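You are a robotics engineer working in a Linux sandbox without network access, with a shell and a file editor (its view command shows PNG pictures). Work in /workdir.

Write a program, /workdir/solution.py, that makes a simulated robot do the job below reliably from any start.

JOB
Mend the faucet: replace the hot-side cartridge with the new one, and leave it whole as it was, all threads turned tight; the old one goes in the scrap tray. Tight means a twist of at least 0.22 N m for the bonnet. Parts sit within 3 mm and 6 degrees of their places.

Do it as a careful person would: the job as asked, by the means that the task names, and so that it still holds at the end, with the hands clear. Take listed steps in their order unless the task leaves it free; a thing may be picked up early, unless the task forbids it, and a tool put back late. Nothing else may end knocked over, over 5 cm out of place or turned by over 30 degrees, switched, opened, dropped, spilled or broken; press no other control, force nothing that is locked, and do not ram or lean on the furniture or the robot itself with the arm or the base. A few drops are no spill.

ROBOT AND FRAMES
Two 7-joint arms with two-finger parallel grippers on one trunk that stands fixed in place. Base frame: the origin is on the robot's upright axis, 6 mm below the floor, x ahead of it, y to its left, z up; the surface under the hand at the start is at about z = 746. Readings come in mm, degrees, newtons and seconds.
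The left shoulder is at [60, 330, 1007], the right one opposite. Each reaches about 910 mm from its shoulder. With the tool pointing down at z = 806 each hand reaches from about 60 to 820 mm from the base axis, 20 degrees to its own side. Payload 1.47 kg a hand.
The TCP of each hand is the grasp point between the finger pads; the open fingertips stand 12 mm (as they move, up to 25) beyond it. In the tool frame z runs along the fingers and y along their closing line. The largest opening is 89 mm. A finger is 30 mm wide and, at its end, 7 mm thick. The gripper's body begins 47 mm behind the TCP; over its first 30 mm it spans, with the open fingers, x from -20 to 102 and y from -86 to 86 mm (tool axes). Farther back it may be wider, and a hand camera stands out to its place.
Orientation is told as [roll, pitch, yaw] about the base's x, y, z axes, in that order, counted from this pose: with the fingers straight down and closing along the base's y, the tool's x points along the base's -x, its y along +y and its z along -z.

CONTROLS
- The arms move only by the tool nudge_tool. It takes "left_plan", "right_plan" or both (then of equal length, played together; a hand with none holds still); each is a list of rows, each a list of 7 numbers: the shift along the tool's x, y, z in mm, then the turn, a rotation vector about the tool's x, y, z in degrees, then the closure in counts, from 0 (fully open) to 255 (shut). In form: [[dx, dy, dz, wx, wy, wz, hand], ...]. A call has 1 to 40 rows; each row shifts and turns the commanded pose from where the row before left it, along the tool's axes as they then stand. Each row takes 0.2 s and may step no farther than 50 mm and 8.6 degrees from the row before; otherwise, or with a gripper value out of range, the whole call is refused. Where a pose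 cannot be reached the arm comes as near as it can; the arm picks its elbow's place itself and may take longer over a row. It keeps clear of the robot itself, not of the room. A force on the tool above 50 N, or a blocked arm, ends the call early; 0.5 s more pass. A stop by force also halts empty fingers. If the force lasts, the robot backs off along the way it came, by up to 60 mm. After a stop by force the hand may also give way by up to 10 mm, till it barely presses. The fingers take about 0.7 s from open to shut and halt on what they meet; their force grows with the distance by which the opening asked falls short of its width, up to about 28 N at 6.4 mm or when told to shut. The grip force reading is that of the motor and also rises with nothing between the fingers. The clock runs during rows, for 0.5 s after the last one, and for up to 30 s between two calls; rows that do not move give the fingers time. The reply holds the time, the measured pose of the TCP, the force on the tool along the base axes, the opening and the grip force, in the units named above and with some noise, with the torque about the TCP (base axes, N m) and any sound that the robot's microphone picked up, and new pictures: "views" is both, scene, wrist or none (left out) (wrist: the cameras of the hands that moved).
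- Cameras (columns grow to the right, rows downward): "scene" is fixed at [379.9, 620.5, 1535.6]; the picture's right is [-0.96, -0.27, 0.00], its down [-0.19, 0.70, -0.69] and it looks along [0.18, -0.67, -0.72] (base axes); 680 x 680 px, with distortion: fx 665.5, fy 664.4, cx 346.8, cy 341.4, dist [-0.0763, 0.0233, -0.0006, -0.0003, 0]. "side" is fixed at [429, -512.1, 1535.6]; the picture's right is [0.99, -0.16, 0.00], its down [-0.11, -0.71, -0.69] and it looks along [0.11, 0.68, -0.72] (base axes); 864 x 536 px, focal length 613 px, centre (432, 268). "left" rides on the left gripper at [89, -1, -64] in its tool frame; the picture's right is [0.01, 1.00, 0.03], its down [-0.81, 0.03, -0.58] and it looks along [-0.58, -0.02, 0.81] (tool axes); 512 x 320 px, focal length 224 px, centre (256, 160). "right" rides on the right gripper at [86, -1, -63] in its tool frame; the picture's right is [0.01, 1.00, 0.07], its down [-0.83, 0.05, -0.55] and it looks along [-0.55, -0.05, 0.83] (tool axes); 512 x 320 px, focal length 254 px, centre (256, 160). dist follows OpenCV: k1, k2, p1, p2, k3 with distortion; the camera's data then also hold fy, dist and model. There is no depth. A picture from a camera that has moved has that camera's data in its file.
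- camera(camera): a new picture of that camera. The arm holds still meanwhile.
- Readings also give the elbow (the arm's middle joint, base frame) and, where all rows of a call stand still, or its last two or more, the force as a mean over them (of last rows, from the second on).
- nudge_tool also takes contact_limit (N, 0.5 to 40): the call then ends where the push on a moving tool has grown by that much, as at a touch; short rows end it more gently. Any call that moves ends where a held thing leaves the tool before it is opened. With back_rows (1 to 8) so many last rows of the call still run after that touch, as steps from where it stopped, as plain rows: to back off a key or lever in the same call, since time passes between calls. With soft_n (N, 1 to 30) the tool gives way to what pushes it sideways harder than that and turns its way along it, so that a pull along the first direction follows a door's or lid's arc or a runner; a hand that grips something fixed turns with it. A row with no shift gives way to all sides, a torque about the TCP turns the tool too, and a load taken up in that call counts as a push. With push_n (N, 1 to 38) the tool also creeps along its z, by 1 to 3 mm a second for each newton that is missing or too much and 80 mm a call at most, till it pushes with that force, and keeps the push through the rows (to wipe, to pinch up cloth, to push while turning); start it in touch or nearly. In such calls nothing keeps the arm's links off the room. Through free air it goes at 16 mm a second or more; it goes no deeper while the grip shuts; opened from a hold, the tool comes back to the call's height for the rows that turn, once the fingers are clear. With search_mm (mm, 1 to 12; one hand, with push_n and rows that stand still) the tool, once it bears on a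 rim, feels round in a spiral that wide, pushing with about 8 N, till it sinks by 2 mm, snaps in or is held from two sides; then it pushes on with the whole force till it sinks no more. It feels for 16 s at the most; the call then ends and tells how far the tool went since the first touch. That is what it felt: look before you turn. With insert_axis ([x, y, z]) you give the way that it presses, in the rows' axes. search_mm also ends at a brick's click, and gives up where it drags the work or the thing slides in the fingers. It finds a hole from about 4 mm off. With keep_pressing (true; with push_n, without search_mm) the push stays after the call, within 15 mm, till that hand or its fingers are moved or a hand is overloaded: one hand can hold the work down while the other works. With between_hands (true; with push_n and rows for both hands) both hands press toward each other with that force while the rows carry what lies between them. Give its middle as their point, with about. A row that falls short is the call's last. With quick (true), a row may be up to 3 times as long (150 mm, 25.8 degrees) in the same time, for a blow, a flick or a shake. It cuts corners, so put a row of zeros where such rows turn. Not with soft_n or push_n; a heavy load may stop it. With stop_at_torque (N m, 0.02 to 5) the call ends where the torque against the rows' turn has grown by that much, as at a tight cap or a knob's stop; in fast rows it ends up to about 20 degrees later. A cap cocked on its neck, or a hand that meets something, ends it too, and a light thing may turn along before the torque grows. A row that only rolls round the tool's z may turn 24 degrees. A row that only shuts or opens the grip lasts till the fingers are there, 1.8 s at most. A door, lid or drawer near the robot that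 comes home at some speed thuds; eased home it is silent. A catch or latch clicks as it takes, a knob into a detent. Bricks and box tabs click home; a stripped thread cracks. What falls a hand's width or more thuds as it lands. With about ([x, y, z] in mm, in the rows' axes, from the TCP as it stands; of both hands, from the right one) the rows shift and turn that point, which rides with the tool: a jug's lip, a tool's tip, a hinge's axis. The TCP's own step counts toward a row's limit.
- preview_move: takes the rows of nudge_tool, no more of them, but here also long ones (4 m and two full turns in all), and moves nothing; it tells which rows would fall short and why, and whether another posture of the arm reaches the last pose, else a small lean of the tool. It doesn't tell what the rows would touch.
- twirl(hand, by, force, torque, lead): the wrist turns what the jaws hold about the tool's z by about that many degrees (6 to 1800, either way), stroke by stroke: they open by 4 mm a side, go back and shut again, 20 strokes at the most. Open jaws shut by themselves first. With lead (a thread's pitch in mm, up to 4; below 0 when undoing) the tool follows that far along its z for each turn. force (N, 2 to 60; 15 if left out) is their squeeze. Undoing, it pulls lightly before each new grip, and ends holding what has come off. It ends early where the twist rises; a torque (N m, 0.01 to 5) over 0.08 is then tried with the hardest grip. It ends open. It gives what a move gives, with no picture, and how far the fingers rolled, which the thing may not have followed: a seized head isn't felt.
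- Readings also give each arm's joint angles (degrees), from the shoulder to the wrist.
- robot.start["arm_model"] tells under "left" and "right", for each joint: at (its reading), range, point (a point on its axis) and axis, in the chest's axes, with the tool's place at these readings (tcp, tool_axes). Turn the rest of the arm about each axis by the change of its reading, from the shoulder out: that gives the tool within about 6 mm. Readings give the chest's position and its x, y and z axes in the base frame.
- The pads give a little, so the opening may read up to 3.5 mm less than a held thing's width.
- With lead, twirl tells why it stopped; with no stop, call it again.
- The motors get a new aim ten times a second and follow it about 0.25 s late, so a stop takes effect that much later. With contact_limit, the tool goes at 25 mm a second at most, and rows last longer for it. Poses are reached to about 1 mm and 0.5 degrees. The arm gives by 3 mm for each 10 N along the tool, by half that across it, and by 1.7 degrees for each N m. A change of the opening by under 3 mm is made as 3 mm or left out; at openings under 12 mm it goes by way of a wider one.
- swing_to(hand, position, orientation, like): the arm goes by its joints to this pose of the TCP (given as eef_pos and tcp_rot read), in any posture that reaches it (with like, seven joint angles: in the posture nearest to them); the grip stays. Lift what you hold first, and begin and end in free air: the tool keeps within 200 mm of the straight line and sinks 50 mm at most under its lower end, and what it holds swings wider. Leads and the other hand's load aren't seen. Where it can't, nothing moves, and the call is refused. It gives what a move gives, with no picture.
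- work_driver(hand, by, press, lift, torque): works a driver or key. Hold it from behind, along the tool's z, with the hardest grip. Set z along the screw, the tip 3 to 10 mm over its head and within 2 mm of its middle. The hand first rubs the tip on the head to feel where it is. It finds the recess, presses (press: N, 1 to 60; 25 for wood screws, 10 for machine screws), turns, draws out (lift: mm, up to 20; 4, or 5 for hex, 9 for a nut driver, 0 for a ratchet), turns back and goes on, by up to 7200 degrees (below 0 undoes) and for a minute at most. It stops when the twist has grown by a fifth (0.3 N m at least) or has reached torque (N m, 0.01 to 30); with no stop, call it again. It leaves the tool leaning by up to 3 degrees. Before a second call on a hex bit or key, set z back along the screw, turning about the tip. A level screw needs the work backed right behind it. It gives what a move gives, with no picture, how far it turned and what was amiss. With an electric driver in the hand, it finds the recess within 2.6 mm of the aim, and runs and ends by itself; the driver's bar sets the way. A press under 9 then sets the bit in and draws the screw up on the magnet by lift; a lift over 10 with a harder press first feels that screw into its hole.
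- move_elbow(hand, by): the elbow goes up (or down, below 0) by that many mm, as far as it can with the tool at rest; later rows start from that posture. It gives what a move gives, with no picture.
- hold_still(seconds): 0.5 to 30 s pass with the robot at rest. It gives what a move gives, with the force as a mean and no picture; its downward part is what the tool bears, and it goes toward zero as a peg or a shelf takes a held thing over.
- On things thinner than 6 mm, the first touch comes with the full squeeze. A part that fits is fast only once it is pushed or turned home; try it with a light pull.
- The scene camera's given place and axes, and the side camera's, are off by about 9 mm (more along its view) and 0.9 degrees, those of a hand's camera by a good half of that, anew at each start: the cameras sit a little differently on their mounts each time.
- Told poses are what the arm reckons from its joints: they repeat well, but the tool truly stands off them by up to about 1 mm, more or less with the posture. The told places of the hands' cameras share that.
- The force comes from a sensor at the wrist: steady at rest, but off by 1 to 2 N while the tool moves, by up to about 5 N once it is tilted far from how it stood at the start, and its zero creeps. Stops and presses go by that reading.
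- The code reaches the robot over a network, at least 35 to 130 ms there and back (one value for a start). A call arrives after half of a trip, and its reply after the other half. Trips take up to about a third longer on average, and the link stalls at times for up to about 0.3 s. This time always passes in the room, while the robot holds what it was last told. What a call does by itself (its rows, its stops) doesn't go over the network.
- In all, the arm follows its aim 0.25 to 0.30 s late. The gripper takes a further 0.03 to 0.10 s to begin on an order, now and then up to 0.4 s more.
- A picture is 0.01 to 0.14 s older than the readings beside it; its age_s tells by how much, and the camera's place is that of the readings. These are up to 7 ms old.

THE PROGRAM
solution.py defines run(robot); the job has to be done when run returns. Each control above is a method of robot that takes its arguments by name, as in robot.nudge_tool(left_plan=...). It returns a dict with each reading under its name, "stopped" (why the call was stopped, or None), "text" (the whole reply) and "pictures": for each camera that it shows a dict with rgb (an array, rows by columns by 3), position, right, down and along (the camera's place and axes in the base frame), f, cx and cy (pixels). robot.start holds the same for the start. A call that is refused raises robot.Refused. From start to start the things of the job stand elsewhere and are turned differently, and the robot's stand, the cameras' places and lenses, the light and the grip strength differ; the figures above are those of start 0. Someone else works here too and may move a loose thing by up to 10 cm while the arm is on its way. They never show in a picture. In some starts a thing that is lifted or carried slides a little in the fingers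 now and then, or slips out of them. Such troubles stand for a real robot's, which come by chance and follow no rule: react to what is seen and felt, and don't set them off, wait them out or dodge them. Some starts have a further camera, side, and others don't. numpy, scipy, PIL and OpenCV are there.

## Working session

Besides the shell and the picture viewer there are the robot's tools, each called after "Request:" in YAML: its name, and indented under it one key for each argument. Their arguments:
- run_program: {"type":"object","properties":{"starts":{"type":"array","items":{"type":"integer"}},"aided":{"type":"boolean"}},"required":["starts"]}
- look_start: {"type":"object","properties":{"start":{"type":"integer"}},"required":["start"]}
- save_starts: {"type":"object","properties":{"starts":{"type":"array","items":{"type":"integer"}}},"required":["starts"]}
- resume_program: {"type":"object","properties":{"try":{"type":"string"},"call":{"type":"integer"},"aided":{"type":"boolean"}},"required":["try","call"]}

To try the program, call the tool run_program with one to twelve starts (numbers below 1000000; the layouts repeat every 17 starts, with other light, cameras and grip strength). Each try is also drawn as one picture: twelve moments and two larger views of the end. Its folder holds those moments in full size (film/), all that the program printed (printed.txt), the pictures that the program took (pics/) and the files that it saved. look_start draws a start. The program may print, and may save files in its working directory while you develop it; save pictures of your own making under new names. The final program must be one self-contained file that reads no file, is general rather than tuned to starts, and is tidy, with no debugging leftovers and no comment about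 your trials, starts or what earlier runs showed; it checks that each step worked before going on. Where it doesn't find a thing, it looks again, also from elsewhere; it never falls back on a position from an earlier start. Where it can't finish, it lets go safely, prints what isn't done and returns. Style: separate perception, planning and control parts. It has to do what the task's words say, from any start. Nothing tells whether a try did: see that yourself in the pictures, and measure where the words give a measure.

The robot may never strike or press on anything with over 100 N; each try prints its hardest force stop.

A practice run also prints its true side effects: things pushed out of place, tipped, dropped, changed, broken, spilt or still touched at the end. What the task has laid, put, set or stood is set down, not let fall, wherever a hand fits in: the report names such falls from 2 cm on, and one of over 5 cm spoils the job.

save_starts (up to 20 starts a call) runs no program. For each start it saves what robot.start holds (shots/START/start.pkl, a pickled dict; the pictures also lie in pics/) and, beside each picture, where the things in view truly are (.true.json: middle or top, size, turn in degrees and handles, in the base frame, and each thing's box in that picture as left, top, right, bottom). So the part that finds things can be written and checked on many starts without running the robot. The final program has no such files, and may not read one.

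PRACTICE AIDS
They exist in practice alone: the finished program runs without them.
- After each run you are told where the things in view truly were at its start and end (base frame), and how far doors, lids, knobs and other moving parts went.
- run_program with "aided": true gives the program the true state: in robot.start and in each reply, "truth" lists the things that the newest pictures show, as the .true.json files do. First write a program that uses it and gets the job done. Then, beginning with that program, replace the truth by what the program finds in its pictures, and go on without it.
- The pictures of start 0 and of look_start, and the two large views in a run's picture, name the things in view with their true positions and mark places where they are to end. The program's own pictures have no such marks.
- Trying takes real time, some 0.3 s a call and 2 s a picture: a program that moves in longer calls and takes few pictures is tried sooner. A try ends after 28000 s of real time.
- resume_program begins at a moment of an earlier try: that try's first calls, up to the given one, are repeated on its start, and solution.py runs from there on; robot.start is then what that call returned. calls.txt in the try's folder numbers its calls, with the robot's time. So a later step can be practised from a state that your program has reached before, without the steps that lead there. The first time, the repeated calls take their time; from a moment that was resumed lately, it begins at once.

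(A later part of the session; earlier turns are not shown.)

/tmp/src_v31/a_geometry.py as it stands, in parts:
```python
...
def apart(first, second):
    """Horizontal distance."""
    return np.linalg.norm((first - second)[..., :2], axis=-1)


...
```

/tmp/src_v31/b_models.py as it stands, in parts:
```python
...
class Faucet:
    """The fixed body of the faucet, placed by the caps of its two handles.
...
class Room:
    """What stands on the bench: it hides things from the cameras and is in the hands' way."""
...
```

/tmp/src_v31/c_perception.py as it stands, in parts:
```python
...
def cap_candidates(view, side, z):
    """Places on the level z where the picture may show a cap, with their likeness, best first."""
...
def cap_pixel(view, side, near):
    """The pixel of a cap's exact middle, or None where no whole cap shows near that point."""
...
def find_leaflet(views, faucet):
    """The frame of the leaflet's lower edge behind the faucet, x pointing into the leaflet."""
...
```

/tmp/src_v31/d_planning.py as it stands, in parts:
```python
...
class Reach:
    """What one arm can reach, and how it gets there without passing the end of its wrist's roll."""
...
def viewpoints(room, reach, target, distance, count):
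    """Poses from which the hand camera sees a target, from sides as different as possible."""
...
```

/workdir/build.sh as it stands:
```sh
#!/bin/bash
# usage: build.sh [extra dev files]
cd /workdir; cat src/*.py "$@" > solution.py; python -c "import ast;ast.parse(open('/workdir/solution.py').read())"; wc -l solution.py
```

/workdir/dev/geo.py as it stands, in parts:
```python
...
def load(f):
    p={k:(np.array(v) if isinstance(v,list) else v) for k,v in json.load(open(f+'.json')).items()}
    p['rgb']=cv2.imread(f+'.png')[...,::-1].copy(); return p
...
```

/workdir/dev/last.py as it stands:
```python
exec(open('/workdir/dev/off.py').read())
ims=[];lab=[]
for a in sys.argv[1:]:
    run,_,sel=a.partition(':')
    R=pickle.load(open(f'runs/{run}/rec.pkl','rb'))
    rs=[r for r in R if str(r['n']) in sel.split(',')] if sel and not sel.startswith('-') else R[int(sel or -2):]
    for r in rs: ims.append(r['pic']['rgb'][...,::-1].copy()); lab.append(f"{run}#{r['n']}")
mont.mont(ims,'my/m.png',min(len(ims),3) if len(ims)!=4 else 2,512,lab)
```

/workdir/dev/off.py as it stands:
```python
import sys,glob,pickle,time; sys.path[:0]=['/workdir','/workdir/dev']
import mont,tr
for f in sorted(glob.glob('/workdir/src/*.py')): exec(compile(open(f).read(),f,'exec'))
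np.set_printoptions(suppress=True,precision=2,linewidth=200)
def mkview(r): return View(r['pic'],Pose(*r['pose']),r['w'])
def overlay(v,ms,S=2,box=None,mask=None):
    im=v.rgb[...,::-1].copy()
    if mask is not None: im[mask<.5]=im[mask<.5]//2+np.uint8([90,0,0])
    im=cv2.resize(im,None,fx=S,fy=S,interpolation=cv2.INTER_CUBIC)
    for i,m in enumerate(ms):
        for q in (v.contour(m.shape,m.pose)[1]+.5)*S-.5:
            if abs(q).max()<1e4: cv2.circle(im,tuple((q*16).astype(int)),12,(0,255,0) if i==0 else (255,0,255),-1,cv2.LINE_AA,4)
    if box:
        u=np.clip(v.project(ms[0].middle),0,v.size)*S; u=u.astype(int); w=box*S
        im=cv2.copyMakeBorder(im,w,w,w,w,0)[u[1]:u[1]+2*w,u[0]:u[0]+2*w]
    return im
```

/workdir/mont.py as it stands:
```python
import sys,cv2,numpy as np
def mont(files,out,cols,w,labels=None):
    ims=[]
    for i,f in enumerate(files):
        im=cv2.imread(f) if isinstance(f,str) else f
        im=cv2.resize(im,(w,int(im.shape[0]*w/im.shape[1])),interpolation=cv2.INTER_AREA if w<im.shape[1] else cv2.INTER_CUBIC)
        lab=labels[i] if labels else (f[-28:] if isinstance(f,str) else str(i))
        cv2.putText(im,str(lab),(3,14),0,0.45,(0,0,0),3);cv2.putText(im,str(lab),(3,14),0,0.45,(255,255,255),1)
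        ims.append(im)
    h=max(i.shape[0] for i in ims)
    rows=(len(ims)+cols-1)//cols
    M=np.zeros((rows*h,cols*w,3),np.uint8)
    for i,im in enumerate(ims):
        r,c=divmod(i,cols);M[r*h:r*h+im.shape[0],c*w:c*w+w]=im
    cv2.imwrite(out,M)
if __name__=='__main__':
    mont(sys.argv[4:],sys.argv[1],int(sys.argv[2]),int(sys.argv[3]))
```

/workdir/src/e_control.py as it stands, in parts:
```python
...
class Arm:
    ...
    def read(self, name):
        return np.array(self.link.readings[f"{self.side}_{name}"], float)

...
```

```bash
cd /workdir && cat src/c_perception.py
```

```text
# ======================================================================================
# Perception
# ======================================================================================

EDGE_BINS = 16
BRASS_THRESHOLD = 0.42
NO_BALLS = np.zeros((0, 4))


def sample(image, pixels):
    """Bilinear values of an image at (column, row) positions; zero outside it."""
    flat = np.clip(pixels, -9, 9999).reshape(len(pixels), -1, 2).astype(np.float32)
    return cv2.remap(image, flat, None, cv2.INTER_LINEAR).reshape(pixels.shape[:-1] + image.shape[2:])


class View:
    """A picture with its camera. For a hand camera, tool and opening tell where the fingers are."""

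    def __init__(self, picture, tool=None, opening=0.0):
        self.rgb = picture["rgb"]
        self.size = np.array(self.rgb.shape[1::-1])
        axes = np.array([picture[key] for key in ("right", "down", "along")], float).T
        self.told = self.camera = Pose(np.array(picture["position"], float), axes)
        self.focal = np.array([picture["f"], picture.get("fy", picture["f"])])
        self.centre = np.array([picture["cx"], picture["cy"]]) - 0.5
        self.bend = np.array(picture.get("dist", (0, 0))[:2], float)
        self.tool, self.opening = tool, opening

    def correct(self, mount):
        """Take the camera's error on its mount into account."""
        self.camera = self.told @ mount
        return self

    @cached_property
    def halved(self):
        """The same view with half as many pixels each way."""
        picture = dict(zip(("right", "down", "along"), self.camera.axes.T), position=self.camera.place,
                       **dict(zip(("f", "fy", "cx", "cy"), np.r_[self.focal, self.centre + 1] / 2)),
                       rgb=cv2.pyrDown(self.rgb), dist=self.bend)
        return View(picture, self.tool, self.opening)

    def _stretch(self, flat):
        square = np.minimum(np.sum(flat ** 2, axis=-1, keepdims=True), 2.5)
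        return 1 + square * (self.bend[0] + square * self.bend[1])

    def project(self, points):
        local = self.camera.local(points)
        flat = local[..., :2] / np.maximum(local[..., 2:], 1.0)
        return flat * self._stretch(flat) * self.focal + self.centre

    def ray(self, pixels):
        flat = seen = (np.asarray(pixels) - self.centre) / self.focal
        for _ in range(4):
            flat = seen / self._stretch(flat)
        return unit(np.concatenate([flat, np.ones_like(flat[..., :1])], axis=-1) @ self.camera.axes.T)

    def on_level(self, pixels, z):
        """Where the rays through pixels meet the level z."""
        rays = self.ray(pixels)
        return self.camera.place + rays * (z - self.camera.place[2]) / np.minimum(rays[..., 2:], -1e-3)

    def pixel_size(self, points):
        return np.maximum(self.camera.local(points)[..., 2], 1.0) / self.focal[0]

    @cached_property
    def log(self):
        return np.log(cv2.GaussianBlur(self.rgb.astype(np.float32), (0, 0), 0.7) + 20)

    @cached_property
    def clear(self):
        """One where the picture shows the room, zero where it shows the fingers."""
        mask = np.zeros(self.rgb.shape[:2], np.uint8)
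        mask[2:-2, 2:-2] = 1
        if self.tool is not None:
            for box in corners(finger_boxes(self.opening)):
                outline = cv2.convexHull(self.project(self.tool.apply(box)).astype(np.int32))
                cv2.fillConvexPoly(mask, outline, 0)
        return cv2.erode(mask, np.ones((7, 7), np.uint8)).astype(np.float32)

    def clear_of(self, balls):
        """The same mask with some balls (x, y, z, radius) taken out as well."""
        mask = self.clear.copy()
        sight = unit(balls[:, :3] - self.camera.place)
        side = unit(np.cross(sight, self.camera.axes[:, 1]))
        cosine, sine = level(np.arange(0, 360, 30.0)).T[:2, :, None]
        for ball, a, b in zip(balls, side, np.cross(sight, side)):
            if self.camera.local(ball[:3])[2] > 1.5 * ball[3]:
                outline = self.project(ball[:3] + (ball[3] + 2) * (cosine * a + sine * b))
                cv2.fillConvexPoly(mask, np.round(outline).astype(np.int32), 0)
        return mask

    @cached_property
    def tensor(self):
        """The products xx, xy and yy of the colour gradient."""
        gx, gy = (cv2.Scharr(self.log, cv2.CV_32F, *order) / 32 for order in ((1, 0), (0, 1)))
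        return np.dstack([np.sum(a * b, axis=2) for a, b in ((gx, gx), (gx, gy), (gy, gy))])

    @cached_property
    def grain(self):
        """The squared gradient that noise and the bench's grain stay under."""
        return max(5 * np.median(self.tensor[..., 0] + self.tensor[..., 2]), 0.05 ** 2)

    def edge_match(self, tensor, normals):
        """The gradient across the normals, and from 0 to 1 how much it is like an edge there."""
        x, y = normals[..., 0], normals[..., 1]
        across = np.maximum(tensor[..., 0] * x * x + 2 * tensor[..., 1] * x * y + tensor[..., 2] * y * y, 0)
        total = tensor[..., 0] + tensor[..., 2]
        return np.sqrt(across), np.maximum(3 * across - 2 * total, 0) / (total + self.grain)

    @cached_property
    def edge_maps(self):
        normals = level(np.arange(EDGE_BINS) * 180 / EDGE_BINS).astype(np.float32)
        return np.array([cv2.GaussianBlur(self.edge_match(self.tensor, n)[1], (0, 0), 1.0) for n in normals])

    def contour(self, shape, pose):
        """A shape's contour: its points, their pixels and their normals in the picture."""
        points, tangents = shape.contour(pose.local(self.camera.place))
        pixels = self.project(pose.apply(points))
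        along = unit(self.project(pose.apply(points + 0.1 * tangents)) - pixels)
        return points, pixels, along[:, ::-1] * [1, -1]

    def sees(self, points, balls):
        """Which points are in the picture and hidden neither by the fingers nor by the balls."""
        return (sample(self.clear, self.project(points)) > 0.5) & in_sight(self.camera.place, points, balls)


def in_sight(eye, points, balls):
    offsets = balls[:, :3] - eye
    along = unit(points - eye) @ offsets.T
    hit = np.sum(offsets ** 2, axis=1) - along ** 2 < balls[:, 3] ** 2
    return ~np.any(hit & (along > 0) & (along < np.linalg.norm(points - eye, axis=1)[:, None]), axis=1)


def peak_offsets(values, weights, offsets):
    """For each row of values, the offset of its weightiest local maximum, and its column."""
    inner = values[:, 1:-1]
    peaks = (inner >= values[:, :-2]) & (inner > values[:, 2:])
    best = np.argmax(np.where(peaks, weights[:, 1:-1], -1), axis=1) + 1
    rows = np.arange(len(values))
    before, top, after = (values[rows, best + step] for step in (-1, 0, 1))
    fraction = np.clip((after - before) / np.maximum(4 * top - 2 * before - 2 * after, 1e-9), -1, 1)
    return offsets[best] + fraction * (offsets[1] - offsets[0]), best


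# ---- The handles' caps, and the hand cameras' places ----------------------------------

HOT, COLD = 0, 1
CAP_TINTS = np.float32([(1, -1.4, 0.4), (-1, 0, 1)])


def cap_likeness(view, side, spots, size):
    """How much the picture looks like a red or blue disc in a white ring, lying level at some spots."""
    ring = level(np.arange(0, 360, 30.0)) * CAP_RADIUS * size
    disc, rim = (sample(view.log, view.project(spots[:, None] + band))
                 for band in (0.5 * ring, 1.25 * ring - 1.5 * UP))
    whiter = rim.min(axis=2) - disc.min(axis=2)
    tinted = (disc - rim) @ CAP_TINTS[side]
    neutral = np.ptp(rim, axis=2).mean(axis=1) < 0.5
    return np.percentile(np.minimum(whiter, tinted), 12, axis=1) * neutral


def cap_candidates(view, side, z):
    """Places on the level z where the picture may show a cap, with their likeness, best first."""
    tint = cv2.morphologyEx(view.log @ CAP_TINTS[side], cv2.MORPH_TOPHAT, np.ones((45, 45), np.uint8))
    spots = view.on_level(np.argwhere(tint * view.clear > max(0.15, np.percentile(tint, 88)))[:, ::-1], z)
    found = []
    if len(spots):
        likeness = np.max([cap_likeness(view, side, spots, size) for size in (0.85, 1.0, 1.15, 1.3)], axis=0)
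        while likeness.max() > 0.2 and len(found) < 6:
            found.append((spots[likeness.argmax()], likeness.max()))
            likeness[apart(spots, found[-1][0]) < 20] = 0
    return found


def find_caps(views, z):
    """The likeliest pair of a red and a blue cap, taken to lie at level z, or None."""
    reds, blues = ([found for view in views for found in cap_candidates(view, side, z)] for side in (HOT, COLD))
    pairs = [(a * b, np.array([hot, cold])) for hot, a in reds for cold, b in blues
             if 0.75 < apart(hot, cold) / HANDLE_SPACING < 1.4]
    return max(pairs, key=lambda pair: pair[0])[1] if pairs else None


def cap_pixel(view, side, near):
    """The pixel of a cap's exact middle, or None where no whole cap shows near that point."""
    spots = [spot for spot, _ in cap_candidates(view, side, near[2]) if apart(spot, near) < 60]
    if not spots:
        return None
    spot, radius = spots[0], CAP_RADIUS
    out = level(np.arange(0, 360, 7.5))
    paleness = np.exp(view.log[..., 1 if side == HOT else 0])
    for span in (3.0, 1.5):
        radii = radius + np.linspace(-span, span, 25)
        pixels = view.project(spot + out[:, None] * radii[:, None])
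        slope = ndimage.gaussian_filter1d(sample(paleness, pixels), 2, axis=1, order=1, mode="nearest")
        edge, _ = peak_offsets(slope, slope, radii)
        circle = least_squares(lambda x: out[:, :2] @ x[:2] + x[2] - edge, [0, 0, radius],
                               loss="cauchy", f_scale=0.2)
        spot, radius = spot + [*circle.x[:2], 0], circle.x[2]
    roughness = np.percentile(np.abs(circle.fun), 80)
    is_round = roughness < 0.15 + 0.3 * view.pixel_size(spot) and 0.65 < radius / CAP_RADIUS < 1.45
    return view.project(spot) if is_round and sample(view.clear, pixels).mean() > 0.9 else None


def sightings_in(views, caps, sides=(HOT, COLD)):
    """The (view, side, pixel) of each cap that some views show."""
    found = [(view, side, cap_pixel(view, side, caps[side])) for view in views for side in sides]
    return [sighting for sighting in found if sighting[2] is not None]


def adjust(sightings, caps, caps_doubt):
    """The caps' places and the camera's mount error that explain some sightings."""
    def unpack(x):
        return caps + x[6:].reshape(2, 3), Pose(x[:3], turn(x[3:6]))

    def misses(x):
        places, mount = unpack(x)
        seen = [(view.correct(mount).project(places[side]) - pixel) * view.pixel_size(places[side]) / 0.25
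                for view, side, pixel in sightings]
        seen = np.arcsinh(np.ravel(seen) / 2) * 2
        return np.r_[seen, x[:3] / 4, x[3:6] / 0.5, x[6:] / caps_doubt, (places[0, 2] - places[1, 2]) / 0.4]

    solution = least_squares(misses, np.zeros(12))
    return *unpack(solution.x), 0.25 * np.sqrt(np.mean(solution.fun[:2 * len(sightings)] ** 2))


# ---- Loose things, found by their contours --------------------------------------------

@dataclass
class Match:
    shape: object
    pose: Pose
    score: float = 0.0

    @property
    def middle(self):
        return self.pose.apply(self.shape.middle)


def scan(view, thing, floor, wanted, balls):
    """The best rough matches in one view for a thing that rests on a floor.

    wanted tells for points whether to search there; what the balls cover is left out.
    """
    tile, pad = 64, 200
    mask = view.clear_of(balls)
    maps = np.pad(view.edge_maps * mask + 0.2 * (1 - mask), ((0, 0), (pad, pad), (pad, pad)),
                  constant_values=0.2)
    busy = cv2.dilate(cv2.blur(view.edge_maps.max(axis=0) * mask, (5, 5)), np.ones((tile, tile), np.uint8))
    shifts = np.mgrid[0:tile, 0:tile].reshape(2, -1).T - tile // 2
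    shifts = shifts[shifts.sum(axis=1) % 2 == 0]
    stride = np.array([1, maps.shape[2]])
    shape, matches = thing.shape, []
    rests = [resting(shape, axes, np.zeros(3), floor) for axes in thing.attitudes()]
    for centre in np.mgrid[tile // 2:view.size[0]:tile, tile // 2:view.size[1]:tile].reshape(2, -1).T:
        tried = shifts[wanted(view.on_level(centre + shifts, floor + 15))]
        if not len(tried) or sample(busy, centre[None])[0] < 0.4:
            continue
        for rest in rests:
            middle = rest.apply(shape.middle)
            _, pixels, normals = view.contour(shape, rest.shifted(view.on_level(centre, middle[2]) - middle))
            if np.abs(pixels - centre).max() > pad - tile:
                continue
            bins = np.round(bearing(normals.T) * EDGE_BINS / 180).astype(int) % EDGE_BINS
            cells = bins * maps[0].size + (np.round(pixels).astype(int) + pad) @ stride
            scores = maps.ravel()[cells[:, None] + tried @ stride].mean(axis=0)
            best = view.on_level(centre + tried[scores.argmax()], middle[2])
            matches.append(Match(shape, rest.shifted(best - middle), scores.max()))
    return distinct(matches, 14, alike=4)


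def distinct(matches, count, alike=1):
    """The best matches, with at most so many alike ones at one spot."""
    kept = []
    for match in sorted(matches, key=lambda m: -m.score):
        if len(kept) < count and sum(apart(match.middle, other.middle) < 25 for other in kept) < alike:
            kept.append(match)
    return kept


def edge_offsets(view, shape, pose, balls, span):
    """For the visible contour: points, normals, pixels to the nearest edge, its quality; share seen."""
    points, pixels, normals = view.contour(shape, pose)
    offsets = np.arange(-span, span + 0.1, 0.5)
    tensor = sample(view.tensor, pixels[:, None] + normals[:, None] * offsets[:, None])
    strength, likeness = view.edge_match(tensor, normals[:, None])
    weights = likeness * np.sqrt(strength) * np.exp(-(offsets / span) ** 2)
    miss, column = peak_offsets(strength, weights, offsets)
    quality = likeness[np.arange(len(miss)), column] * (np.abs(miss) < span - 0.4)
    seen = view.sees(pose.apply(points), balls)
    return pose.apply(points)[seen], normals[seen], miss[seen], quality[seen], seen.mean()


def refine(shape, guess, views, balls, doubt, spans=(4, 3, 2, 2)):
    """Fit a shape's pose to the edges in some views.

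    doubt is how far the guess may be off along and about the base's axes.
    """
    pivot = guess.apply(shape.middle)
    prior = np.diag(1 / np.square(doubt, dtype=float))
    change, pose = np.zeros(6), guess
    for span in spans:
        normal, pull = prior.copy(), -prior @ change
        for view in views:
            points, normals, miss, quality, _ = edge_offsets(view, shape, pose, balls, span)
            arms = points - pose.apply(shape.middle)
            motions = list(np.eye(3)) + [np.cross(np.radians(axis), arms) for axis in np.eye(3)]
            pixels = view.project(points)
            slopes = np.array([np.sum((view.project(points + m) - pixels) * normals, axis=1) for m in motions])
            weights = 0.3 * quality / (1 + (3 * miss / span) ** 2)
            normal += (slopes * weights) @ slopes.T
            pull += slopes @ (weights * miss)
        change += np.linalg.solve(normal, pull)
        turned = turn(change[3:]) @ guess.axes
        pose = Pose(pivot + change[:3] - turned @ shape.middle, turned)
    return Match(shape, pose, support(shape, pose, views, balls))


def support(shape, pose, views, balls):
    """From 0 to 1, how much of a shape's visible contour lies on edges, in its weakest direction."""
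    agreed = shown = 0.0
    for view in views:
        _, normals, miss, quality, share = edge_offsets(view, shape, pose, balls, 3)
        if share > 0.15:
            slack = max(1.2, 0.8 / view.pixel_size(pose.place))
            on_edge = quality * np.exp(-0.5 * (miss / slack) ** 2)
            agreed += share * eigvalsh(normals.T * on_edge @ normals, normals.T @ normals + np.eye(2))[0]
            shown += share
    return agreed / max(shown, 0.4)


def brassiness(views, match, balls):
    """How much redder than blue a thing looks about its axis: high for brass, low for grey."""
    axis = line(UP * 4, 1.3 * match.shape.middle, 3)
    points = match.pose.apply(np.vstack([axis + 6 * out for out in level(np.arange(0, 360, 72.0))]))
    colours = np.vstack([sample(view.log, view.project(points))[view.sees(points, balls)] for view in views])
    return np.median(colours[:, 0] - colours[:, 2]) if len(colours) else 0.0


def fit_resting(shape, guess, views, balls):
    """Fit a thing that stands or lies near a guess."""
    rocking = 8 if shape.period > 1 and guess.tilt > 10 else 0.01
    doubt = [8, 8, 0.2 + rocking / 4, rocking, rocking, 10]
    return best_of(refine(shape, guess, views, balls, doubt, spans) for spans in ((3, 3, 2), (7, 5, 4, 3, 2)))


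def best_of(matches):
    return max(matches, key=lambda match: match.score)


def polish(thing, guess, views, balls):
    """The best fit among several that begin around a guess, and among a thing's sizes."""
    steps = np.vstack([np.zeros(3), 4 * level(np.arange(0, 360, 72.0))])
    return best_of(fit_resting(shape, guess.shifted(step), views, balls)
                   for shape, step in product(thing.sizes or [thing.shape], steps))


def find_resting(thing, views, room, wanted, near=False):
    """Matches for a loose thing where it is wanted, fitted to all the views, best first.

    Views from near by are also scanned at half their size.
    """
    scanned = views + [view.halved for view in views if near]
    rough = [match for view in scanned for z in room.levels for match in
             scan(view, thing, z, lambda points: wanted(points) & (room.floor(points) == z), room.balls)]
    fits = [fit_resting(thing.shape, match.pose, views, room.balls) for match in distinct(rough, 30, alike=8)]
    fits = [polish(thing, fit.pose, views, room.balls) for fit in distinct(fits, 2 if near else 5)]
    for fit in fits:
        fit.score -= np.clip(1.5 * thing.tint * (BRASS_THRESHOLD - brassiness(views, fit, room.balls)), 0, 0.3)
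    return distinct(fits, 3)


def fit_on_axis(part, views, room, rises):
    """Fit a part on the faucet's axis, about so far above its seat and turned any way."""
    guesses = [Pose(part.seat.place + UP * rise, turn(UP * yaw) @ part.seat.axes)
               for rise in rises for yaw in range(-(part.shape.period // 2), part.shape.period // 2 + 1, 9)]
    return best_of(refine(part.shape, guess, views, room.balls, [0.2, 0.2, 1.5, 0.01, 0.01, 8], (4, 3, 2))
                   for guess in guesses)


def fit_in_hand(view, shape, expected):
    """Where a held part is now; it may have slid down between the fingers."""
    fits = [refine(shape, expected.shifted(-UP * slide), [view], NO_BALLS, [0.15, 0.15, 2, 0.01, 0.01, 0.01], (3, 2))
            for slide in range(-3, 20, 3)]
    return max(fits, key=lambda fit: fit.score - 0.002 * abs(fit.pose.place - expected.place)[2])


# ---- The bench and the leaflet --------------------------------------------------------

def bare_spots(views, faucet, radius):
    """Points of the bench around which the views show nothing but bare wood."""
    cell = 4
    x, y = np.mgrid[-420:120:cell, -560:560:cell]
    grid = faucet.frame.place + np.dstack([x, y, np.zeros_like(x)])
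    bare = np.zeros(x.shape, bool)
    disc = cv2.getStructuringElement(cv2.MORPH_ELLIPSE, (2 * radius // cell + 1,) * 2)
    for view in views:
        detail = np.linalg.norm(view.log - cv2.GaussianBlur(view.log, (0, 0), 2.0), axis=2)
        plain = (cv2.blur(detail, (3, 3)) < 0.04 + 2 * np.median(detail)) * view.clear
        plain = cv2.erode(plain, np.ones((3, 3), np.uint8))
        bare |= cv2.erode((sample(plain, view.project(grid)) > 0.5).astype(np.uint8), disc) > 0
    return grid[::5, ::5][bare[::5, ::5]]


def find_leaflet(views, faucet):
    """The frame of the leaflet's lower edge behind the faucet, x pointing into the leaflet."""
    depths, widths = np.arange(55.0, 300, 1.5), np.arange(-460.0, 460, 10)
    best, found = 0.0, None
    for slant in np.arange(-26, 26.1, 0.5):
        frame = faucet.frame @ Pose(np.zeros(3), turn(UP * slant))
        grid = frame.apply(np.dstack([*np.meshgrid(depths, widths), np.zeros((len(widths), len(depths)))]))
        steps = 0
        for view in views:
            pixels = view.project(grid)
            paler = np.gradient(sample(view.log, pixels)[..., 2], axis=1)
            steps = steps + np.tanh(paler / 0.06) * sample(view.clear, pixels)
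        steps = ndimage.uniform_filter1d(steps, int(LEAFLET_WIDTH / 10), axis=0, mode="constant")
        if steps.max() > best:
            best, found = steps.max(), Pose(grid.reshape(-1, 3)[steps.argmax()], frame.axes)
    return found if best > 0.5 else faucet.frame @ Pose(np.array([120.0, 0, 0]))
```

```bash
cd /workdir && ./build.sh dev/harness.py
```

```text
1939 solution.py
```

Request:
run_program:
  starts: [1013,1014,1015,1016,1017,1018,1019,1020,1021,1022,1023,1024]
  aided: true

```text
start 1013: the program ran to its end; ended at 222 s after 84 calls; force stops 0; side effects: none; picture: runs/042_start1013/film.png
truly, at the start (base frame, mm): new cartridge middle [572.0, -143.0, 776.0], turned -44.0 degrees; bonnet middle [688.0, 71.0, 868.0], turned -124.0 degrees; hot cross handle middle [688.0, 71.0, 904.0], turned -84.0 degrees; bonnet middle [710.0, -136.0, 867.0], turned -84.0 degrees; cold cross handle middle [710.0, -136.0, 904.0], turned -84.0 degrees; scrap dish top [610.0, -285.0, 745.0], turned -100.0 degrees; scrap tray middle [610.0, -285.0, 752.0], turned -100.0 degrees
truly, at the end (base frame, mm): new cartridge middle [572.0, -143.0, 776.0], turned -44.0 degrees; bonnet middle [688.0, 71.0, 868.0], turned -124.0 degrees; hot cross handle middle [688.0, 71.0, 904.0], turned -84.0 degrees; bonnet middle [710.0, -136.0, 867.0], turned -84.0 degrees; cold cross handle middle [710.0, -136.0, 904.0], turned -84.0 degrees; scrap dish top [610.0, -285.0, 745.0], turned -100.0 degrees
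 handles' caps cannot be made out |  handles' caps cannot be made out |  handles' caps cannot be made out |  handles' caps cannot be made out |  handles' caps cannot be made out | Stopped, because the handles' caps cannot be made out. Not done: find  | END real 213 s cpu 19

start 1014: the program ran to its end; ended at 1108 s after 315 calls; force stops 0; side effects: none; picture: runs/042_start1014/film.png
truly, at the start (base frame, mm): new cartridge middle [528.0, 335.0, 777.0], turned 163.0 degrees; bonnet middle [647.0, 79.0, 864.0], turned -92.0 degrees; hot cross handle middle [647.0, 79.0, 900.0], turned -92.0 degrees; bonnet middle [642.0, -121.0, 864.0], turned -92.0 degrees; cold cross handle middle [642.0, -121.0, 900.0], turned -92.0 degrees; scrap dish top [546.0, -244.0, 748.0], turned -93.0 degrees; dark slat middle [545.0, -703.0, 750.0], turned 180.0 degrees; dark slat middle [560.0, -648.0, 750.0], turned 178.0 degrees; dark slat middle [562.0, -602.0, 750.0], turned 178.0 degrees; dark slat middle [576.0, -560.0, 750.0], turned 179.0 degrees; slatted base middle [583.0, -850.0, 802.0], turned -92.0 degrees; dark slat middle [554.0, -477.0, 750.0], turned -164.0 degrees; acorn cap middle [738.0, -675.0, 754.0], turned 135.0 degrees; acorn cap middle [740.0, -554.0, 754.0], turned 108.0 degrees
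truly, at the end (base frame, mm): new cartridge middle [648.0, 78.0, 868.0], turned 143.0 degrees; bonnet middle [647.0, 79.0, 864.0], turned 62.0 degrees; hot cross handle middle [647.0, 79.0, 900.0], turned 89.0 degrees; bonnet middle [642.0, -121.0, 864.0], turned -92.0 degrees; cold cross handle middle [642.0, -121.0, 900.0], turned -92.0 degrees; hot-side cartridge middle [549.0, -247.0, 781.0], turned -122.0 degrees; scrap dish top [546.0, -244.0, 748.0], turned -93.0 degrees; dark slat middle [554.0, -477.0, 750.0], turned -164.0 degrees; dark slat middle [576.0, -560.0, 750.0], turned 179.0 degrees; dark slat middle [562.0, -602.0, 750.0], turned 178.0 degrees
 handle slipped |  handle slipped |  handle slipped |  handle does not stay where it was seen | The faucet is mended. | END real 1107 s cpu 273

start 1015: the program ran to its end; ended at 598 s after 171 calls; force stops 0; side effects: none; picture: runs/042_start1015/film.png
truly, at the start (base frame, mm): new cartridge middle [733.0, -30.0, 769.0], turned 43.0 degrees; bonnet middle [671.0, 149.0, 862.0], turned -167.0 degrees; hot cross handle middle [671.0, 149.0, 898.0], turned -93.0 degrees; bonnet middle [661.0, -59.0, 861.0], turned -93.0 degrees; cold cross handle middle [661.0, -59.0, 898.0], turned -93.0 degrees; scrap dish top [526.0, -34.0, 738.0], turned 58.0 degrees; dark slat middle [575.0, -654.0, 741.0], turned -177.0 degrees; dark slat middle [566.0, -580.0, 741.0], turned 177.0 degrees; dark slat middle [568.0, -534.0, 741.0], turned 177.0 degrees; slatted base middle [582.0, -809.0, 793.0], turned -91.0 degrees; dark slat middle [571.0, -488.0, 741.0], turned 177.0 degrees; acorn cap middle [676.0, -609.0, 744.0], turned 88.0 degrees; dark slat middle [553.0, -409.0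, 741.0], turned -176.0 degrees; dark slat middle [549.0, -936.0, 741.0], turned 177.0 degrees; scrap tray middle [526.0, -34.0, 746.0], turned 58.0 degrees; acorn cap middle [719.0, -511.0, 744.0], turned 48.0 degrees
truly, at the end (base frame, mm): new cartridge middle [670.0, 150.0, 865.0], turned 43.0 degrees; bonnet middle [671.0, 149.0, 861.0], turned 13.0 degrees; hot cross handle middle [671.0, 149.0, 898.0], turned -91.0 degrees; bonnet middle [661.0, -59.0, 861.0], turned -93.0 degrees; cold cross handle middle [661.0, -59.0, 898.0], turned -93.0 degrees; hot-side cartridge middle [526.0, -37.0, 773.0], turned -117.0 degrees; scrap dish top [526.0, -34.0, 738.0], turned 58.0 degrees; dark slat middle [553.0, -409.0, 741.0], turned -176.0 degrees; dark slat middle [571.0, -488.0, 741.0], turned 177.0 degrees; dark slat middle [568.0, -534.0, 741.0], turned 177.0 degrees
The faucet is mended. | END real 715 s cpu 88

start 1016: the program ran to its end; ended at 610 s after 182 calls; force stops 0; side effects: none; picture: runs/042_start1016/film.png
truly, at the start (base frame, mm): new cartridge middle [587.0, 139.0, 774.0], turned 163.0 degrees; bonnet middle [701.0, 144.0, 863.0], turned -94.0 degrees; hot cross handle middle [701.0, 144.0, 899.0], turned -94.0 degrees; bonnet middle [686.0, -58.0, 863.0], turned -94.0 degrees; cold cross handle middle [686.0, -58.0, 899.0], turned -94.0 degrees; scrap dish top [580.0, -212.0, 744.0], turned -75.0 degrees; scrap tray middle [580.0, -212.0, 751.0], turned -75.0 degrees
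truly, at the end (base frame, mm): new cartridge middle [702.0, 144.0, 867.0], turned 163.0 degrees; bonnet middle [701.0, 144.0, 863.0], turned -104.0 degrees; hot cross handle middle [701.0, 144.0, 899.0], turned -96.0 degrees; bonnet middle [686.0, -58.0, 863.0], turned -94.0 degrees; cold cross handle middle [686.0, -58.0, 899.0], turned -94.0 degrees; hot-side cartridge middle [581.0, -212.0, 778.0], turned -126.0 degrees; scrap dish top [580.0, -212.0, 744.0], turned -75.0 degrees; dark slat middle [562.0, -466.0, 748.0], turned 178.0 degrees; dark slat middle [581.0, -533.0, 748.0], turned 176.0 degrees; dark slat middle [580.0, -397.0, 748.0], turned -170.0 degrees
 bonnet slipped | The faucet is mended. | END real 716 s cpu 86

start 1017: the program ran to its end; ended at 558 s after 160 calls; force stops 0; side effects: none; picture: runs/042_start1017/film.png
truly, at the start (base frame, mm): new cartridge middle [719.0, 166.0, 771.0], turned 98.0 degrees; bonnet middle [678.0, 72.0, 861.0], turned -93.0 degrees; hot cross handle middle [678.0, 72.0, 897.0], turned -93.0 degrees; bonnet middle [667.0, -132.0, 861.0], turned -93.0 degrees; cold cross handle middle [667.0, -132.0, 897.0], turned -93.0 degrees; scrap dish top [580.0, -253.0, 741.0], turned -95.0 degrees; scrap tray middle [580.0, -253.0, 748.0], turned -95.0 degrees
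truly, at the end (base frame, mm): new cartridge middle [677.0, 71.0, 865.0], turned 99.0 degrees; bonnet middle [678.0, 72.0, 861.0], turned 82.0 degrees; hot cross handle middle [678.0, 72.0, 897.0], turned -94.0 degrees; bonnet middle [667.0, -132.0, 861.0], turned -93.0 degrees; cold cross handle middle [667.0, -132.0, 897.0], turned -93.0 degrees; scrap dish top [580.0, -253.0, 741.0], turned -95.0 degrees
The faucet is mended. | END real 636 s cpu 61

start 1018: the program ran to its end; ended at 577 s after 166 calls; force stops 0; side effects: none; picture: runs/042_start1018/film.png
truly, at the start (base frame, mm): new cartridge middle [557.0, 317.0, 763.0], turned 91.0 degrees; bonnet middle [640.0, 112.0, 851.0], turned -62.0 degrees; hot cross handle middle [640.0, 112.0, 884.0], turned -86.0 degrees; bonnet middle [652.0, -84.0, 849.0], turned -86.0 degrees; cold cross handle middle [652.0, -84.0, 884.0], turned -86.0 degrees; scrap dish top [554.0, -242.0, 734.0], turned -67.0 degrees; dark slat middle [602.0, -649.0, 738.0], turned -168.0 degrees; dark slat middle [545.0, -528.0, 738.0], turned -173.0 degrees; dark slat middle [618.0, -692.0, 738.0], turned -168.0 degrees; dark slat middle [616.0, -572.0, 738.0], turned -176.0 degrees; slatted base middle [659.0, -817.0, 789.0], turned -86.0 degrees; dark slat middle [613.0, -444.0, 738.0], turned 150.0 degrees
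truly, at the end (base frame, mm): new cartridge middle [641.0, 112.0, 853.0], turned 70.0 degrees; bonnet middle [640.0, 112.0, 849.0], turned -30.0 degrees; hot cross handle middle [640.0, 112.0, 884.0], turned -87.0 degrees; bonnet middle [652.0, -84.0, 849.0], turned -86.0 degrees; cold cross handle middle [652.0, -84.0, 884.0], turned -86.0 degrees; hot-side cartridge middle [556.0, -244.0, 767.0], turned -113.0 degrees; scrap dish top [554.0, -242.0, 734.0], turned -67.0 degrees; dark slat middle [545.0, -528.0, 738.0], turned -173.0 degrees
The faucet is mended. | END real 658 s cpu 70

start 1019: the program ran to its end; ended at 615 s after 178 calls; force stops 0; side effects: none; picture: runs/042_start1019/film.png
truly, at the start (base frame, mm): new cartridge middle [490.0, 43.0, 768.0], turned 68.0 degrees; bonnet middle [659.0, 185.0, 865.0], turned 148.0 degrees; hot cross handle middle [659.0, 185.0, 902.0], turned -93.0 degrees; bonnet middle [649.0, -32.0, 863.0], turned -93.0 degrees; cold cross handle middle [649.0, -32.0, 902.0], turned -93.0 degrees; scrap dish top [530.0, -153.0, 736.0], turned -91.0 degrees; dark slat middle [550.0, -619.0, 739.0], turned -179.0 degrees; slatted base middle [543.0, -786.0, 791.0], turned -99.0 degrees; dark slat middle [554.0, -549.0, 739.0], turned 177.0 degrees; dark slat middle [556.0, -503.0, 739.0], turned 177.0 degrees; dark slat middle [558.0, -457.0, 739.0], turned 177.0 degrees; acorn cap middle [689.0, -594.0, 742.0], turned 122.0 degrees
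truly, at the end (base frame, mm): new cartridge middle [660.0, 185.0, 868.0], turned 88.0 degrees; bonnet middle [659.0, 185.0, 863.0], turned -15.0 degrees; hot cross handle middle [660.0, 185.0, 902.0], turned -92.0 degrees; bonnet middle [649.0, -32.0, 863.0], turned -93.0 degrees; cold cross handle middle [649.0, -32.0, 902.0], turned -93.0 degrees; hot-side cartridge middle [531.0, -153.0, 773.0], turned -127.0 degrees; scrap dish top [530.0, -153.0, 736.0], turned -91.0 degrees; dark slat middle [556.0, -503.0, 739.0], turned 177.0 degrees; dark slat middle [558.0, -457.0, 739.0], turned 177.0 degrees; dark slat middle [554.0, -549.0, 739.0], turned 177.0 degrees
The faucet is mended. | END real 720 s cpu 106

start 1020: the program ran to its end; ended at 639 s after 174 calls; force stops 0; side effects: none; picture: runs/042_start1020/film.png
truly, at the start (base frame, mm): new cartridge middle [479.0, 150.0, 782.0], turned 15.0 degrees; bonnet middle [634.0, 226.0, 876.0], turned -137.0 degrees; hot cross handle middle [634.0, 226.0, 912.0], turned -87.0 degrees; bonnet middle [646.0, 15.0, 874.0], turned -87.0 degrees; cold cross handle middle [646.0, 15.0, 912.0], turned -87.0 degrees; scrap dish top [540.0, -120.0, 750.0], turned -70.0 degrees
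truly, at the end (base frame, mm): new cartridge middle [633.0, 226.0, 878.0], turned 14.0 degrees; bonnet middle [634.0, 226.0, 874.0], turned 28.0 degrees; hot cross handle middle [634.0, 226.0, 912.0], turned -88.0 degrees; bonnet middle [646.0, 15.0, 874.0], turned -87.0 degrees; cold cross handle middle [646.0, 15.0, 912.0], turned -87.0 degrees; hot-side cartridge middle [541.0, -120.0, 786.0], turned -123.0 degrees; scrap dish top [540.0, -120.0, 750.0], turned -70.0 degrees
The faucet is mended. | END real 683 s cpu 88

start 1021: the program ran to its end; ended at 566 s after 161 calls; force stops 0; side effects: none; picture: runs/042_start1021/film.png
truly, at the start (base frame, mm): new cartridge middle [431.0, 109.0, 786.0], turned 169.0 degrees; bonnet middle [694.0, 169.0, 883.0], turned 53.0 degrees; hot cross handle middle [694.0, 169.0, 921.0], turned -94.0 degrees; bonnet middle [680.0, -51.0, 882.0], turned -94.0 degrees; cold cross handle middle [680.0, -51.0, 921.0], turned -94.0 degrees; scrap dish top [582.0, -165.0, 753.0], turned -79.0 degrees
truly, at the end (base frame, mm): new cartridge middle [695.0, 168.0, 887.0], turned -167.0 degrees; bonnet middle [694.0, 169.0, 882.0], turned -130.0 degrees; hot cross handle middle [694.0, 169.0, 921.0], turned -93.0 degrees; bonnet middle [680.0, -51.0, 882.0], turned -94.0 degrees; cold cross handle middle [680.0, -51.0, 921.0], turned -94.0 degrees; hot-side cartridge middle [582.0, -167.0, 790.0], turned -130.0 degrees; scrap dish top [582.0, -165.0, 753.0], turned -79.0 degrees; dark slat middle [570.0, -515.0, 756.0], turned 177.0 degrees; dark slat middle [579.0, -472.0, 756.0], turned 176.0 degrees; dark slat middle [573.0, -564.0, 756.0], turned 176.0 degrees
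The faucet is mended. | END real 663 s cpu 77

start 1022: the program ran to its end; ended at 978 s after 236 calls; force stops 0; side effects: none; picture: runs/042_start1022/film.png
truly, at the start (base frame, mm): new cartridge middle [724.0, -32.0, 763.0], turned -143.0 degrees; bonnet middle [658.0, 94.0, 848.0], turned 126.0 degrees; hot cross handle middle [658.0, 94.0, 881.0], turned -92.0 degrees; bonnet middle [652.0, -98.0, 847.0], turned -92.0 degrees; cold cross handle middle [652.0, -98.0, 881.0], turned -92.0 degrees; scrap dish top [548.0, -210.0, 735.0], turned -73.0 degrees; scrap tray middle [548.0, -210.0, 742.0], turned -73.0 degrees
truly, at the end (base frame, mm): new cartridge middle [658.0, 94.0, 851.0], turned -129.0 degrees; bonnet middle [658.0, 94.0, 847.0], turned -65.0 degrees; hot cross handle middle [658.0, 94.0, 881.0], turned -91.0 degrees; bonnet middle [652.0, -98.0, 847.0], turned -92.0 degrees; cold cross handle middle [652.0, -98.0, 881.0], turned -92.0 degrees; hot-side cartridge middle [554.0, -211.0, 767.0], turned -146.0 degrees; scrap dish top [548.0, -210.0, 735.0], turned -73.0 degrees
 bonnet slipped |  bonnet does not come off |  new cartridge slipped | The faucet is mended. | END real 910 s cpu 82

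start 1023: the program ran to its end; ended at 689 s after 182 calls; force stops 0; side effects: none; picture: runs/042_start1023/film.png
truly, at the start (base frame, mm): new cartridge middle [520.0, 213.0, 767.0], turned -90.0 degrees; bonnet middle [634.0, 159.0, 858.0], turned -13.0 degrees; hot cross handle middle [634.0, 159.0, 894.0], turned -90.0 degrees; bonnet middle [633.0, -47.0, 857.0], turned -90.0 degrees; cold cross handle middle [633.0, -47.0, 894.0], turned -90.0 degrees; scrap dish top [551.0, -177.0, 736.0], turned -76.0 degrees; scrap tray middle [551.0, -177.0, 743.0], turned -76.0 degrees
truly, at the end (base frame, mm): new cartridge middle [634.0, 159.0, 861.0], turned -91.0 degrees; bonnet middle [634.0, 159.0, 857.0], turned 19.0 degrees; hot cross handle middle [634.0, 159.0, 894.0], turned -92.0 degrees; bonnet middle [633.0, -47.0, 857.0], turned -90.0 degrees; cold cross handle middle [633.0, -47.0, 894.0], turned -90.0 degrees; hot-side cartridge middle [550.0, -179.0, 771.0], turned -115.0 degrees; scrap dish top [551.0, -177.0, 736.0], turned -76.0 degrees; dark slat middle [551.0, -445.0, 739.0], turned -175.0 degrees; dark slat middle [548.0, -374.0, 739.0], turned -171.0 degrees
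The faucet is mended. | END real 740 s cpu 72

start 1024: the program ran to its end; ended at 1076 s after 350 calls; force stops 0; side effects: none; picture: runs/042_start1024/film.png
truly, at the start (base frame, mm): new cartridge middle [447.0, 185.0, 780.0], turned -120.0 degrees; bonnet middle [678.0, 170.0, 871.0], turned -84.0 degrees; hot cross handle middle [678.0, 170.0, 908.0], turned -84.0 degrees; bonnet middle [699.0, -37.0, 871.0], turned -84.0 degrees; cold cross handle middle [699.0, -37.0, 908.0], turned -84.0 degrees; scrap dish top [610.0, -200.0, 749.0], turned -88.0 degrees
truly, at the end (base frame, mm): new cartridge middle [677.0, 170.0, 875.0], turned -133.0 degrees; bonnet middle [678.0, 170.0, 871.0], turned 110.0 degrees; hot cross handle middle [678.0, 170.0, 908.0], turned -83.0 degrees; bonnet middle [699.0, -37.0, 871.0], turned -84.0 degrees; cold cross handle middle [699.0, -37.0, 908.0], turned -84.0 degrees; hot-side cartridge middle [608.0, -199.0, 784.0], turned 41.0 degrees; scrap dish top [610.0, -200.0, 749.0], turned -88.0 degrees
 old cartridge slipped |  new cartridge does not sit as it should |  new cartridge does not sit as it should |  fingers missed the bonnet | The faucet is mended. | END real 988 s cpu 119
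```

```bash
cd /workdir && grep -v "pic\|sweep\|unwind" runs/042_start1013/log.txt | cut -c1-250 | head -20; grep "hot-s" runs/042_start1017/log.txt | tail -3; cat dev/t_cap3.py; python dev/last.py 042_start1013:-6
```

```text
      T ('new c', [572, -143, 776], -44, 0) ('hot c', [688, 71, 904], -84, 0) ('cold ', [710, -136, 904], -84, 0) ('scrap', [610, -285, 745], -100, None)
      T ('bonne', [688, 71, 868], -124, 0)
STEP find the faucet
   * find_caps [ 682.4   66.8  916.   704.6 -131.4  916. ] 0.6s
   * adjust n=[0, 1, 0, 1] [ 686.8   71.5  916.2  708.6 -127.3  916.1] mount [-5.7 -2.  -0.6] [0.5 0.1 0. ] rms 0.06 0.0s
   * find_leaflet [94.1 66.7  0. ] 10 bench 746.2 scale 1.000 0.3s
TROUBLE the handles' caps cannot be made out
STEP find the faucet
   * find_caps [ 682.7   66.5  916.   705.  -131.   916. ] 0.6s
   * adjust n=[0, 1, 0, 1] [ 687.5   71.6  914.7  709.6 -128.3  914.5] mount [-5.8 -2.  -0.6] [ 0.5  0.2 -0. ] rms 0.06 0.0s
   * find_leaflet [95.6 66.8  0. ] 10 bench 743.6 scale 1.006 0.3s
TROUBLE the handles' caps cannot be made out
STEP find the faucet
   * find_caps [ 682.5   66.5  916.   705.1 -130.9  916. ] 0.6s
   * adjust n=[0, 1, 0, 1] [ 686.    71.3  918.3  706.8 -125.5  918.3] mount [-5.9 -1.6 -0.4] [0.3 0.2 0.2] rms 0.03 0.0s
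   * find_leaflet [94.3 57.6  0. ] 11 bench 750.1 scale 0.989 0.3s
TROUBLE the handles' caps cannot be made out
STEP find the faucet
   * find_caps [ 682.2   66.1  916.   704.2 -130.6  916. ] 0.6s
   * adjust n=[0, 1, 0, 1] [ 686.6   71.5  916.3  708.2 -127.1  916.2] mount [-6.1 -1.9 -0.6] [0.4 0.2 0.1] rms 0.04 0.0s
      T ('hot-s', [576, -246, 824], -107, 0)
      T ('hot-s', [580, -255, 790], -107, 0)
      T ('hot-s', [580, -255, 775], -108, 0)
exec(open('/workdir/dev/off.py').read())
for d in sorted(glob.glob('runs/029*/rec.pkl')+glob.glob('runs/03[04]*/rec.pkl')):
    R=pickle.load(open(d,'rb')); vs=[mkview(r) for r in R[:2]]
    caps=find_caps(vs,916)
    if caps is None: print(d[5:-8],None); continue
    S=sightings_in(vs,caps); c,m,rms=adjust(S,caps,30); T=R[1]['truth']
    F=Faucet(*c); vs=[mkview(r) for r in R[2:10]]
    print(d[5:-8],len(S),(c[0]-T['hot cross handle']['centre']-UP*13.6*F.scale).round(0),'%.2f'%rms,len(sightings_in(vs,c)),end=' | ')
```

View /workdir/my/m.png

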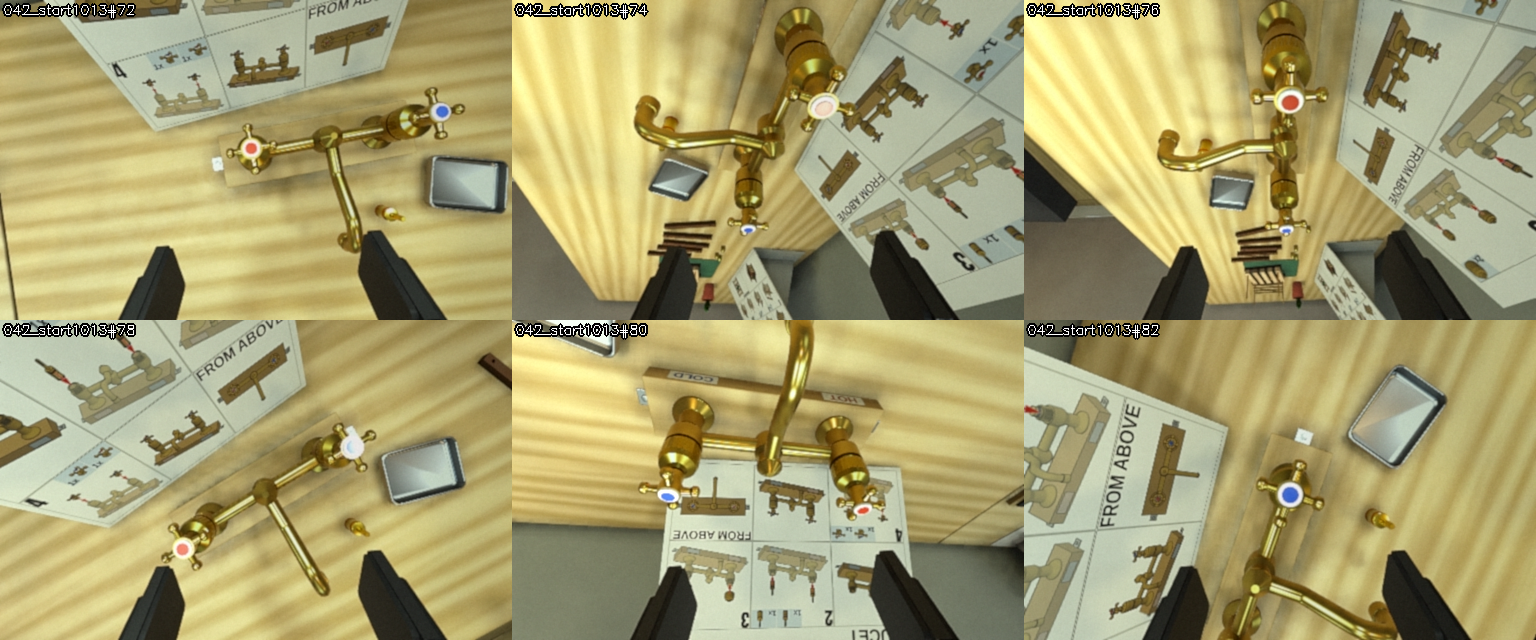

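```bash
cd /workdir && cat dev/off.py | head -30; cat > /tmp/t.py <<'EOF'
exec(open('/workdir/dev/off.py').read())
R=pickle.load(open('runs/042_start1013/rec.pkl','rb'))
caps=np.array([[686.8,71.5,916.2],[708.6,-127.3,916.1]])
for r in R[:8]:
    v=mkview(r)
    print(r['n'],[(s,[ (sp.round(0)[:2],round(float(l),2)) for sp,l in cap_candidates(v,s,916) if apart(sp,caps[s])<60], cap_pixel(v,s,caps[s]) is not None) for s in (0,1)])
F=Faucet(*caps); L=find_leaflet([mkview(r) for r in R[:2]],F); room=Room(F,L,[])
for d in (180,240,300): print(d,[len(viewpoints(room,Reach('left'),caps[s],d,16)) for s in (0,1)])
EOF
python /tmp/t.py
```

```text
import sys,glob,pickle,time; sys.path[:0]=['/workdir','/workdir/dev']
import mont,tr
for f in sorted(glob.glob('/workdir/src/*.py')): exec(compile(open(f).read(),f,'exec'))
np.set_printoptions(suppress=True,precision=2,linewidth=200)
def mkview(r): return View(r['pic'],Pose(*r['pose']),r['w'])
def overlay(v,ms,S=2,box=None,mask=None):
    im=v.rgb[...,::-1].copy()
    if mask is not None: im[mask<.5]=im[mask<.5]//2+np.uint8([90,0,0])
    im=cv2.resize(im,None,fx=S,fy=S,interpolation=cv2.INTER_CUBIC)
    for i,m in enumerate(ms):
        for q in (v.contour(m.shape,m.pose)[1]+.5)*S-.5:
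            if abs(q).max()<1e4: cv2.circle(im,tuple((q*16).astype(int)),12,(0,255,0) if i==0 else (255,0,255),-1,cv2.LINE_AA,4)
    if box:
        u=np.clip(v.project(ms[0].middle),0,v.size)*S; u=u.astype(int); w=box*S
        im=cv2.copyMakeBorder(im,w,w,w,w,0)[u[1]:u[1]+2*w,u[0]:u[0]+2*w]
    return im
6 [(0, [(array([692.,  78.]), 0.43)], True), (1, [(array([ 715., -123.]), 0.58)], True)]
8 [(0, [(array([682.,  67.]), 0.57)], True), (1, [(array([ 705., -131.]), 0.8)], True)]
10 [(0, [], False), (1, [(array([ 720., -140.]), 0.29)], False)]
12 [(0, [(array([694.,  62.]), 0.65)], True), (1, [(array([ 717., -142.]), 0.2)], False)]
14 [(0, [(array([683.,  64.]), 0.43)], True), (1, [], False)]
16 [(0, [(array([694.,  77.]), 0.34)], True), (1, [(array([ 716., -126.]), 0.52)], True)]
18 [(0, [], False), (1, [(array([ 705., -134.]), 1.01)], True)]
22 [(0, [(array([691.,  77.]), 0.42)], True), (1, [(array([ 713., -124.]), 0.6)], True)]
180 [13, 3]
240 [11, 0]
300 [10, 1]
```

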